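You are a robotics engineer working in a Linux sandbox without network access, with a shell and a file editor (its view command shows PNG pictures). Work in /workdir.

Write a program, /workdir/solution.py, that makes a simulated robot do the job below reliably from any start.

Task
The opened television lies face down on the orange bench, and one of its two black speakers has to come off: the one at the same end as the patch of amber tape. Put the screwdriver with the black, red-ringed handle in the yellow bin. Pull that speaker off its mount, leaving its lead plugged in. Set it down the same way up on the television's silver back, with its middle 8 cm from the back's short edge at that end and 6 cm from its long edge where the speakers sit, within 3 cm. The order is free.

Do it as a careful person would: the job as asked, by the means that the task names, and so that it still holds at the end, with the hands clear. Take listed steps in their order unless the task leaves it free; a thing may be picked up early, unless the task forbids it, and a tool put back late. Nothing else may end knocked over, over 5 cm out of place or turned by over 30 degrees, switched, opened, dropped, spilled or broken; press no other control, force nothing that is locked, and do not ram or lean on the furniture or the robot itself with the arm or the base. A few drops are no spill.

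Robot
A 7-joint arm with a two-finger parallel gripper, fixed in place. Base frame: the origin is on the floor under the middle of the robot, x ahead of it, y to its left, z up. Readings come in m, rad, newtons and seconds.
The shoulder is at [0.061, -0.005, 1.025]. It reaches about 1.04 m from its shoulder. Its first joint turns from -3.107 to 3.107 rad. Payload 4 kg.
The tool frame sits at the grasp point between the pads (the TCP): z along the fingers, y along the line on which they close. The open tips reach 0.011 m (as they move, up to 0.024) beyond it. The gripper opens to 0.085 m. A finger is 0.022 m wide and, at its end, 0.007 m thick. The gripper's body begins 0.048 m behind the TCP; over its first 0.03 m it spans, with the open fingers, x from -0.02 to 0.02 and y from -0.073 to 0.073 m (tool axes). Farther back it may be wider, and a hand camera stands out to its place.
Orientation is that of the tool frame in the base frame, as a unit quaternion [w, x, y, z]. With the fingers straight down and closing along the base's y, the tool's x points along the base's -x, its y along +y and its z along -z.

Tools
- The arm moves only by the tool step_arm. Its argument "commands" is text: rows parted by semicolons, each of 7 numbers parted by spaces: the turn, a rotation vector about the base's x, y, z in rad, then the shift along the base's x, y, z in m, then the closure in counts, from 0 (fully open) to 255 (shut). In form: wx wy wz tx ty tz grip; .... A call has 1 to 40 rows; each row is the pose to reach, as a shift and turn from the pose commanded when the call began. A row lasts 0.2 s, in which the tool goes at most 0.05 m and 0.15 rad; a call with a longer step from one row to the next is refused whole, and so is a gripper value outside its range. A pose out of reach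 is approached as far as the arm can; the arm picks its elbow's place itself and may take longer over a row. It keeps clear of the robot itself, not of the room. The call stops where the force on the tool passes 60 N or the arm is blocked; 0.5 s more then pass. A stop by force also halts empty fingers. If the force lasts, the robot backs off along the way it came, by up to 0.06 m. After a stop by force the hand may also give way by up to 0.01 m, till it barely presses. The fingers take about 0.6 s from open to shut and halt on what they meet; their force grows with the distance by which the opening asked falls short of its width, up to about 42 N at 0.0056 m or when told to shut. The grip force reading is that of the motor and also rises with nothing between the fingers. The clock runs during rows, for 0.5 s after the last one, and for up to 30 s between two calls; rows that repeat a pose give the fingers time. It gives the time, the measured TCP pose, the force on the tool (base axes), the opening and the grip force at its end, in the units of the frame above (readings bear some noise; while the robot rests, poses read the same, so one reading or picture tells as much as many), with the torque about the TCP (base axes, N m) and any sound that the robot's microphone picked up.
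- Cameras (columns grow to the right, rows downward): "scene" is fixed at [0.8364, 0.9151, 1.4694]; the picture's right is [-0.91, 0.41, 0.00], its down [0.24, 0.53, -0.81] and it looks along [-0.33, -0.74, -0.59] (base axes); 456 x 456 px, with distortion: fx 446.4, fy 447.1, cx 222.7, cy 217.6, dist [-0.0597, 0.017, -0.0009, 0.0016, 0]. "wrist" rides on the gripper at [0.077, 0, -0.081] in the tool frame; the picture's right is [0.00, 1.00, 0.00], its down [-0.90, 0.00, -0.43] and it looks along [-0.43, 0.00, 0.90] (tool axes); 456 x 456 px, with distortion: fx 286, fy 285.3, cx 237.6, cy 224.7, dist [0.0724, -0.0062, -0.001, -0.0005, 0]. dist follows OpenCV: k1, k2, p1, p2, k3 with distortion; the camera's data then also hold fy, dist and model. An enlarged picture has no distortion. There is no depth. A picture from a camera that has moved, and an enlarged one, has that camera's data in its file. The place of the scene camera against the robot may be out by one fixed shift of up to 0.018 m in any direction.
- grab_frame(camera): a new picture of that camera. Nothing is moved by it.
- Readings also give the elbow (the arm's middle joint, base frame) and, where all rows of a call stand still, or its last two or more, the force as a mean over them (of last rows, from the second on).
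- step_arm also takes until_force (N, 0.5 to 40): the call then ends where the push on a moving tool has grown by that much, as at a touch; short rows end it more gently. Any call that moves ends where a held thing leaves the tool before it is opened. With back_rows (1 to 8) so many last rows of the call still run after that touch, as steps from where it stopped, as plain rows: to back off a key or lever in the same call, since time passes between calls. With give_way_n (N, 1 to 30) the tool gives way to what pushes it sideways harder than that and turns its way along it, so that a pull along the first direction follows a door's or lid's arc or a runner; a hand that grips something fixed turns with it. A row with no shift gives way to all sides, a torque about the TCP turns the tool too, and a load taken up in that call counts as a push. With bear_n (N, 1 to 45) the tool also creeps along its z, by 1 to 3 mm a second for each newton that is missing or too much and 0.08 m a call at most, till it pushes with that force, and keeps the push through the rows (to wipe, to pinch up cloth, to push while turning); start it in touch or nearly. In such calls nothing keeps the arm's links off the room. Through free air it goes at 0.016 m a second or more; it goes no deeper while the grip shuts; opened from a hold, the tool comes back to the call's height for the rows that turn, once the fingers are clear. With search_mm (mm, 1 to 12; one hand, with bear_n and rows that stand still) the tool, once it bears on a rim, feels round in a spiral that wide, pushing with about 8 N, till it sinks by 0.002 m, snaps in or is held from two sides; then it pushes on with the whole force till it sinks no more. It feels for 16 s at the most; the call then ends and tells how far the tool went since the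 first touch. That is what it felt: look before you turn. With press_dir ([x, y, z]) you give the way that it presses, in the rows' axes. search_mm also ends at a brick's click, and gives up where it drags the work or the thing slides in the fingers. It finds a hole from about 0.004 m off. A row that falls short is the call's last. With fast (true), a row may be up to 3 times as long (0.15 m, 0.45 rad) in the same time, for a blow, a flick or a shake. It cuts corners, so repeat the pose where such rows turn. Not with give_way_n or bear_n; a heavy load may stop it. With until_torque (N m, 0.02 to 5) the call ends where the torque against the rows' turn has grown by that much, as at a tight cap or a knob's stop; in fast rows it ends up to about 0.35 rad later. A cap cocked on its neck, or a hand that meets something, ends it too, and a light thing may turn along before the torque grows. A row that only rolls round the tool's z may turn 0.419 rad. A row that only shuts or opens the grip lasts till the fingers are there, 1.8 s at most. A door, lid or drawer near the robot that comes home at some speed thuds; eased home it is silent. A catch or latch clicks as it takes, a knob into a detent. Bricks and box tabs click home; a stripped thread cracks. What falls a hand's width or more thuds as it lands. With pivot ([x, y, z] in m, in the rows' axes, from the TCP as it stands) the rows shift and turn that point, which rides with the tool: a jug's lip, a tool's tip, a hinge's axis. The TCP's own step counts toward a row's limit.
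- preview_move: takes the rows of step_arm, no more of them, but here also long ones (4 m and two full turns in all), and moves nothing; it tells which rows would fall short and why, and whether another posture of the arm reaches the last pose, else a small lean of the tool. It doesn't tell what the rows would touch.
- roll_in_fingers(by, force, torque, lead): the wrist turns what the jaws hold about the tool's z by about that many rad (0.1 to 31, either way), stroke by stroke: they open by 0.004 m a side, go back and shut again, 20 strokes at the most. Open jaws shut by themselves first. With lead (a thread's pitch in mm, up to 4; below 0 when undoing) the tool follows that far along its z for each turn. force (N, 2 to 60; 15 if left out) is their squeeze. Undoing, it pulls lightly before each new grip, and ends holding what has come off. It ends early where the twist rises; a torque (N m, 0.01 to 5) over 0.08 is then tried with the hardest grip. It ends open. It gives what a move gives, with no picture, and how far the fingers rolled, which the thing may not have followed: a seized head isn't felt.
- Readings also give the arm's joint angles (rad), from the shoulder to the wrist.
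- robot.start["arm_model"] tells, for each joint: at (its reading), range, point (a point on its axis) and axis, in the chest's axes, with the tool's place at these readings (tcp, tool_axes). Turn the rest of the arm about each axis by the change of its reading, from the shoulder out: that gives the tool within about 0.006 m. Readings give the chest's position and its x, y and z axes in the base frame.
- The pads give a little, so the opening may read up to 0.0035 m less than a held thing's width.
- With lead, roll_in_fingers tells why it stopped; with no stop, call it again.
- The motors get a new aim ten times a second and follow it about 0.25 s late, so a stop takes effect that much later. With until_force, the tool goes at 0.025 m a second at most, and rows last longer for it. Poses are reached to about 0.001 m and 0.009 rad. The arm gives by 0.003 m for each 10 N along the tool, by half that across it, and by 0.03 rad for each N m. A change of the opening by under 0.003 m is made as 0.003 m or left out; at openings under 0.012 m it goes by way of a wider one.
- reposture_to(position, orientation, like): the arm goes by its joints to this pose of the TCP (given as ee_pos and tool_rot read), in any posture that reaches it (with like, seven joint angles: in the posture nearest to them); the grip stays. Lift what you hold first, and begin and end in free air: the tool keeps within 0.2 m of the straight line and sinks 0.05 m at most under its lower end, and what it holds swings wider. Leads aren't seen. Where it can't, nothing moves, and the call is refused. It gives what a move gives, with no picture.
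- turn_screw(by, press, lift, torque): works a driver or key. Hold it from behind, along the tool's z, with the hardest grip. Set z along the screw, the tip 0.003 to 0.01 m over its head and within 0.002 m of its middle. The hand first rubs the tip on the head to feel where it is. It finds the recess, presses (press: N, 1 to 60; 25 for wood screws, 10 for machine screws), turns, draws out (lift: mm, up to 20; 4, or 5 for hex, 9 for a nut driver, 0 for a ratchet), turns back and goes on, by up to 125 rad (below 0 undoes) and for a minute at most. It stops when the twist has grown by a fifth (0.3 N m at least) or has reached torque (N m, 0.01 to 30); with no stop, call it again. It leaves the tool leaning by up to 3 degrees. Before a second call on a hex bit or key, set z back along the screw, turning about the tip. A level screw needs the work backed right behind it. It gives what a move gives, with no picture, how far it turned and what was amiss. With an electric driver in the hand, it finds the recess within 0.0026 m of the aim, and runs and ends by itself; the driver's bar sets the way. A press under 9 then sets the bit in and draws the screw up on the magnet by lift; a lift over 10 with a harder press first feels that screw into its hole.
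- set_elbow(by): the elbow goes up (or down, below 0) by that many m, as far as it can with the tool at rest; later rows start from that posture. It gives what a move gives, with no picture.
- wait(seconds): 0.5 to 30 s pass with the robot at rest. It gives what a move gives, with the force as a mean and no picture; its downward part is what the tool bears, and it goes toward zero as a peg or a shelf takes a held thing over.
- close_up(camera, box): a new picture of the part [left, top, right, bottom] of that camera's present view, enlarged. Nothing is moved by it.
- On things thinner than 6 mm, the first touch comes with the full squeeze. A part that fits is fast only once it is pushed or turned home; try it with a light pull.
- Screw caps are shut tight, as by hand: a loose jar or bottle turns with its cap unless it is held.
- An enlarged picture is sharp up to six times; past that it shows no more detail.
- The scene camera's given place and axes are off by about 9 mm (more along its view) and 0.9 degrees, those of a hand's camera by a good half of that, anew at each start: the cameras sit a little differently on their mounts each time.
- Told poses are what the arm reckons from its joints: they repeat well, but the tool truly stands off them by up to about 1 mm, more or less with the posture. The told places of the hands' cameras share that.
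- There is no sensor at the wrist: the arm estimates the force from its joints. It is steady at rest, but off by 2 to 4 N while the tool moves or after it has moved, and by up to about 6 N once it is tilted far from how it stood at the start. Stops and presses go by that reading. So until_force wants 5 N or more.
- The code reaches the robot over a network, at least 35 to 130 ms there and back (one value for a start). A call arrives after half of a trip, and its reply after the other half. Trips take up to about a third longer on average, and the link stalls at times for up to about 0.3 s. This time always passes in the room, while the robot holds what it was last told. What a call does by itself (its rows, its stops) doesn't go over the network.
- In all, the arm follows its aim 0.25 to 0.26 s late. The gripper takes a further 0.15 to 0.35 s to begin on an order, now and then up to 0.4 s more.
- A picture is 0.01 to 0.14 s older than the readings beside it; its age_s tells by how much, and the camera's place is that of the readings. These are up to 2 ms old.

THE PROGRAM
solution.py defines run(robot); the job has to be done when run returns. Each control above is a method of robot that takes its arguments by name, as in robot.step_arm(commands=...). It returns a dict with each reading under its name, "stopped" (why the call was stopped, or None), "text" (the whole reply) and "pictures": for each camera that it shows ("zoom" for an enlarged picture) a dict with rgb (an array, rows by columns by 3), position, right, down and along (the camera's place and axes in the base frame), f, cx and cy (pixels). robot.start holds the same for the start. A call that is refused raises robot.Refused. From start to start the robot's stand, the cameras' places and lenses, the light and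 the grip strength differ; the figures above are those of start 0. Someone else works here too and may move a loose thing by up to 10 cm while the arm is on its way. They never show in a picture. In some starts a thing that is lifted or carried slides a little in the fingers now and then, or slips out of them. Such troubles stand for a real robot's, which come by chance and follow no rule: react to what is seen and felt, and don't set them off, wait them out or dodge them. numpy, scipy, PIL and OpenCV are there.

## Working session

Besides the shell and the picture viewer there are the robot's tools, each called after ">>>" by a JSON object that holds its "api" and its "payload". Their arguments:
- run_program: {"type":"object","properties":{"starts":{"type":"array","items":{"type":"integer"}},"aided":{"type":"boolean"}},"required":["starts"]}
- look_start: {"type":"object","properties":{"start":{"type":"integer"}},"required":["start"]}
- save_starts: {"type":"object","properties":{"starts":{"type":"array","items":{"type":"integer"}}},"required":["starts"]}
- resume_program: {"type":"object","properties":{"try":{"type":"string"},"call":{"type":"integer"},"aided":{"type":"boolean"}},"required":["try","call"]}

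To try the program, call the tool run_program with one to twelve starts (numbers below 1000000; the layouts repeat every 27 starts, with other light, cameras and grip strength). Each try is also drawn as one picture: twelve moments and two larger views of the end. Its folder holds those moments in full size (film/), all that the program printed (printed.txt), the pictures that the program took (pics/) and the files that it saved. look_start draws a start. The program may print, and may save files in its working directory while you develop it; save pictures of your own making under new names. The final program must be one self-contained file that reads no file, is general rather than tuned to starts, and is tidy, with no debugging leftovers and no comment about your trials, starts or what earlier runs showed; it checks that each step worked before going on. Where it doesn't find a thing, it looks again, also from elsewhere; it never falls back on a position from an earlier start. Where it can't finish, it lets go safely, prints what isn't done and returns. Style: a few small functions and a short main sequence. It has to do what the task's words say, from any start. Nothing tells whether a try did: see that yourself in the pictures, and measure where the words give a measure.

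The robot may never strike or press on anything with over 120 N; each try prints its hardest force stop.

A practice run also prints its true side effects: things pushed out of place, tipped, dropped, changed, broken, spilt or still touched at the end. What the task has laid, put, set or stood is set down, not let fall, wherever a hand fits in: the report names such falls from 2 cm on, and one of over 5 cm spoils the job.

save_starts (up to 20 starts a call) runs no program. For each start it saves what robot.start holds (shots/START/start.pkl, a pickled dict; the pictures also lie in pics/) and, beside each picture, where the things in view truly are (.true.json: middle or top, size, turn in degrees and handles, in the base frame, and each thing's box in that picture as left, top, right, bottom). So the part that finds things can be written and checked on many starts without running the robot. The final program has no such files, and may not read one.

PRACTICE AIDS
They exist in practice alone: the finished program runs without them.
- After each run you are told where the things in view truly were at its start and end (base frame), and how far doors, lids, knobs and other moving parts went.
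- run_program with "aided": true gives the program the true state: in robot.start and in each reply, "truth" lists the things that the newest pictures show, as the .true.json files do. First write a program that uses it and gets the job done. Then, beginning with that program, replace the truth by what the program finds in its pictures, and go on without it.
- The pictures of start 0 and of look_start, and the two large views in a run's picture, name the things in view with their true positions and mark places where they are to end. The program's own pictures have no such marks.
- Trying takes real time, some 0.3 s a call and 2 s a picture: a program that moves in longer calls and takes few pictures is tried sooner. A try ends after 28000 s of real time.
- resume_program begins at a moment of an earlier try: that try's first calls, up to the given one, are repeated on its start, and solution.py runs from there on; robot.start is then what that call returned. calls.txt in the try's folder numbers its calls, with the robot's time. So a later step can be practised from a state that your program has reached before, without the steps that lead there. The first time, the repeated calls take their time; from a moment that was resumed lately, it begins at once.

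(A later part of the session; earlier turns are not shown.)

View /tmp/s99.png

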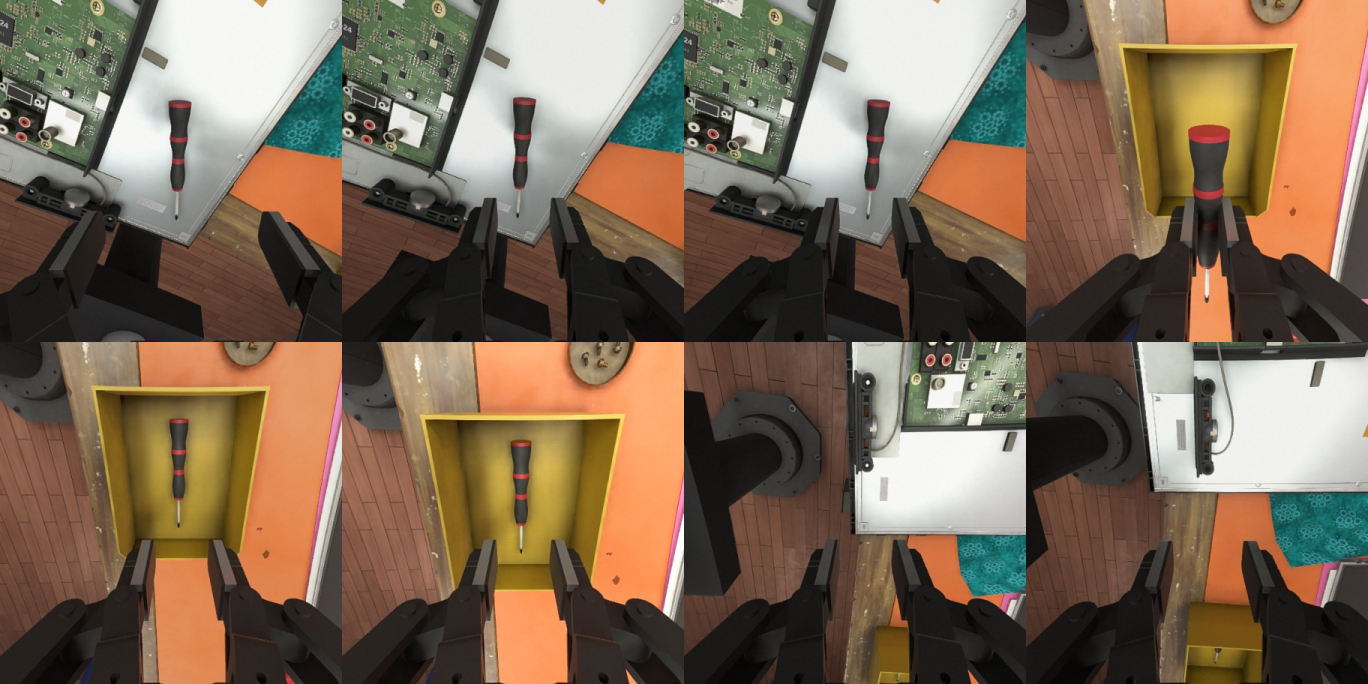

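View /workdir/runs/025_start99/film.png

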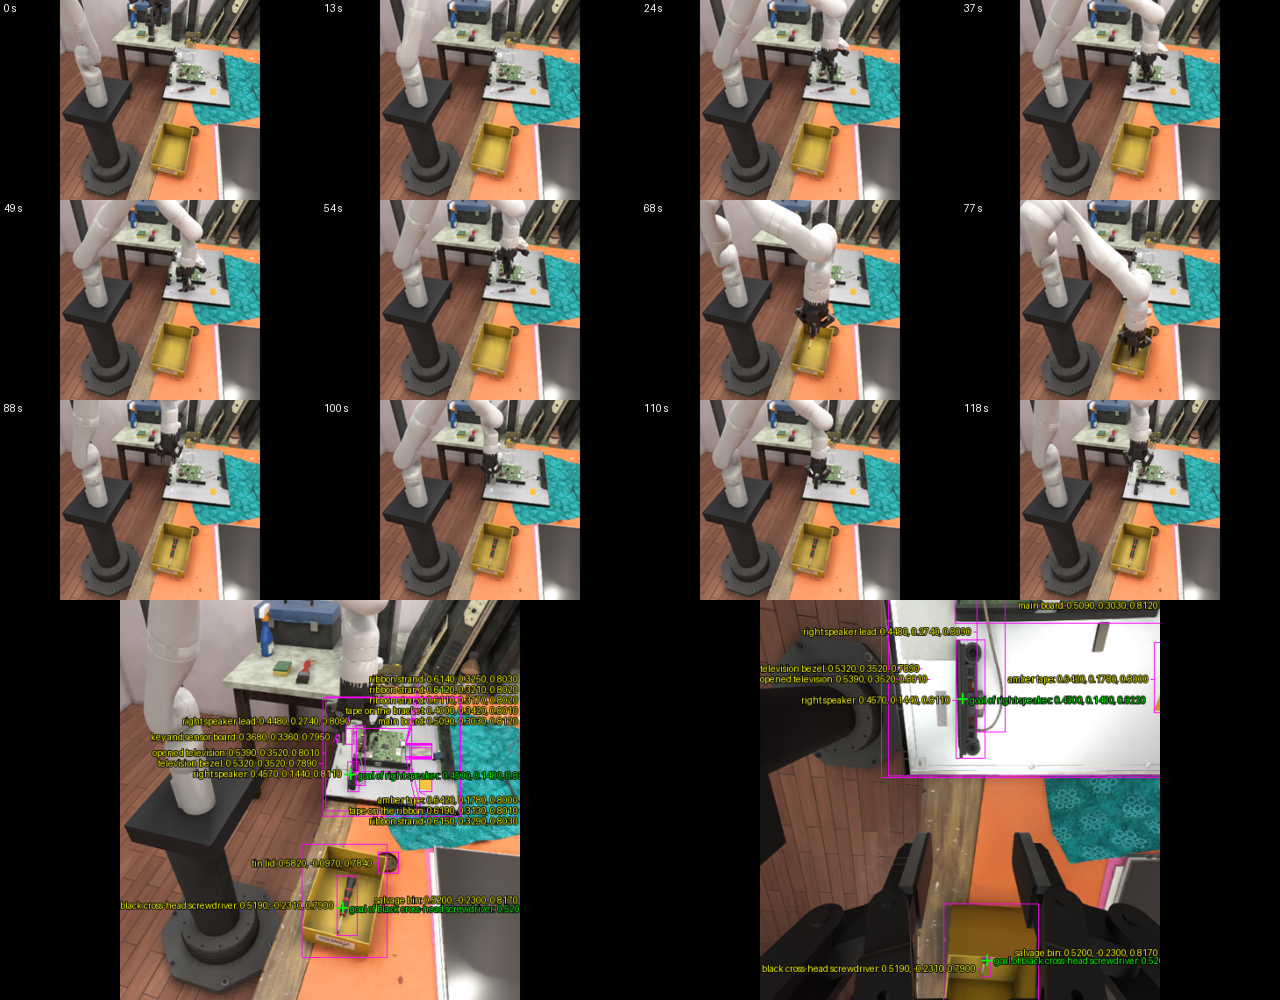

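View /tmp/end_wrist3.png

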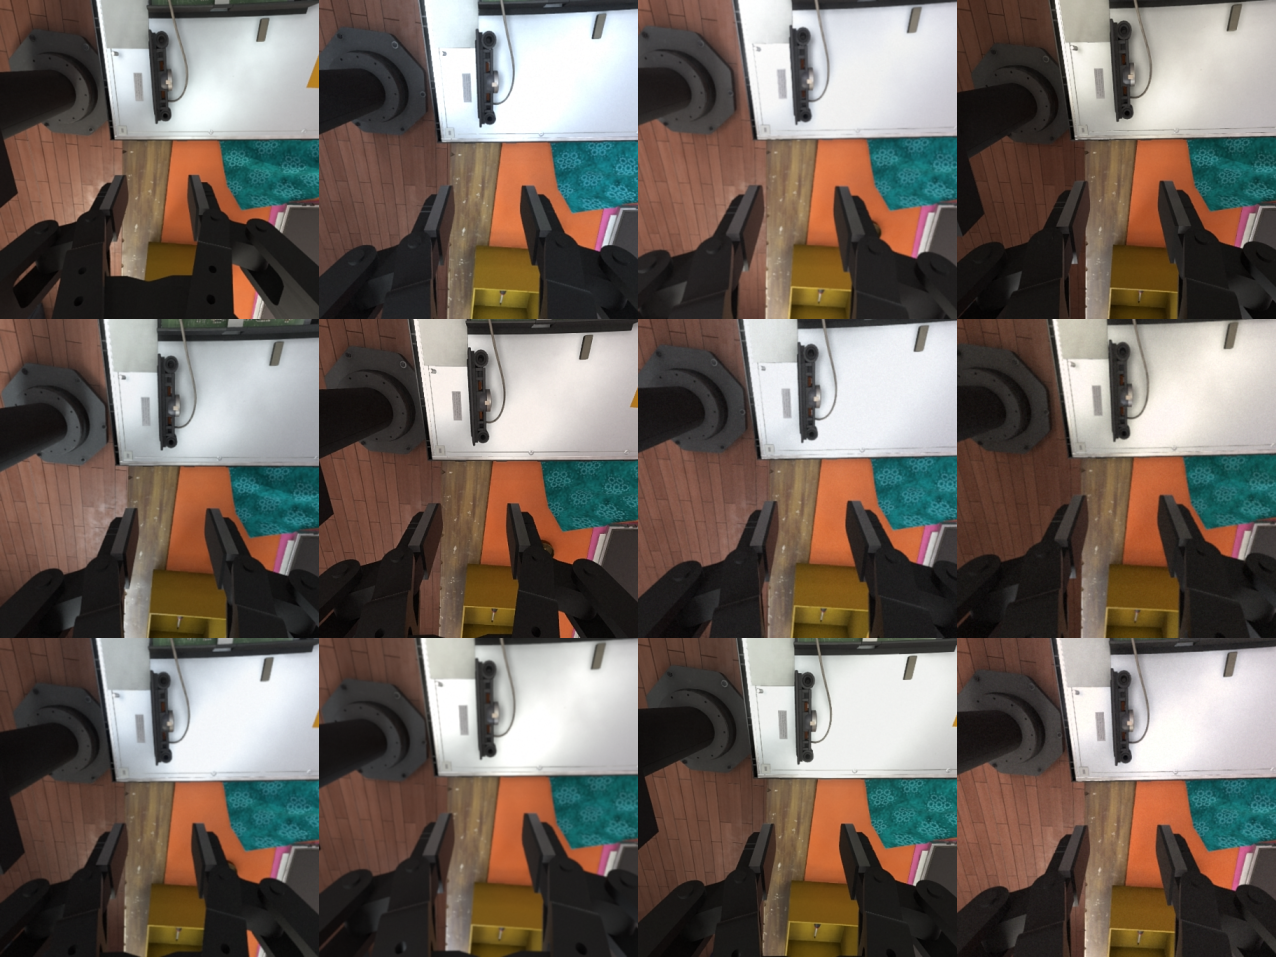

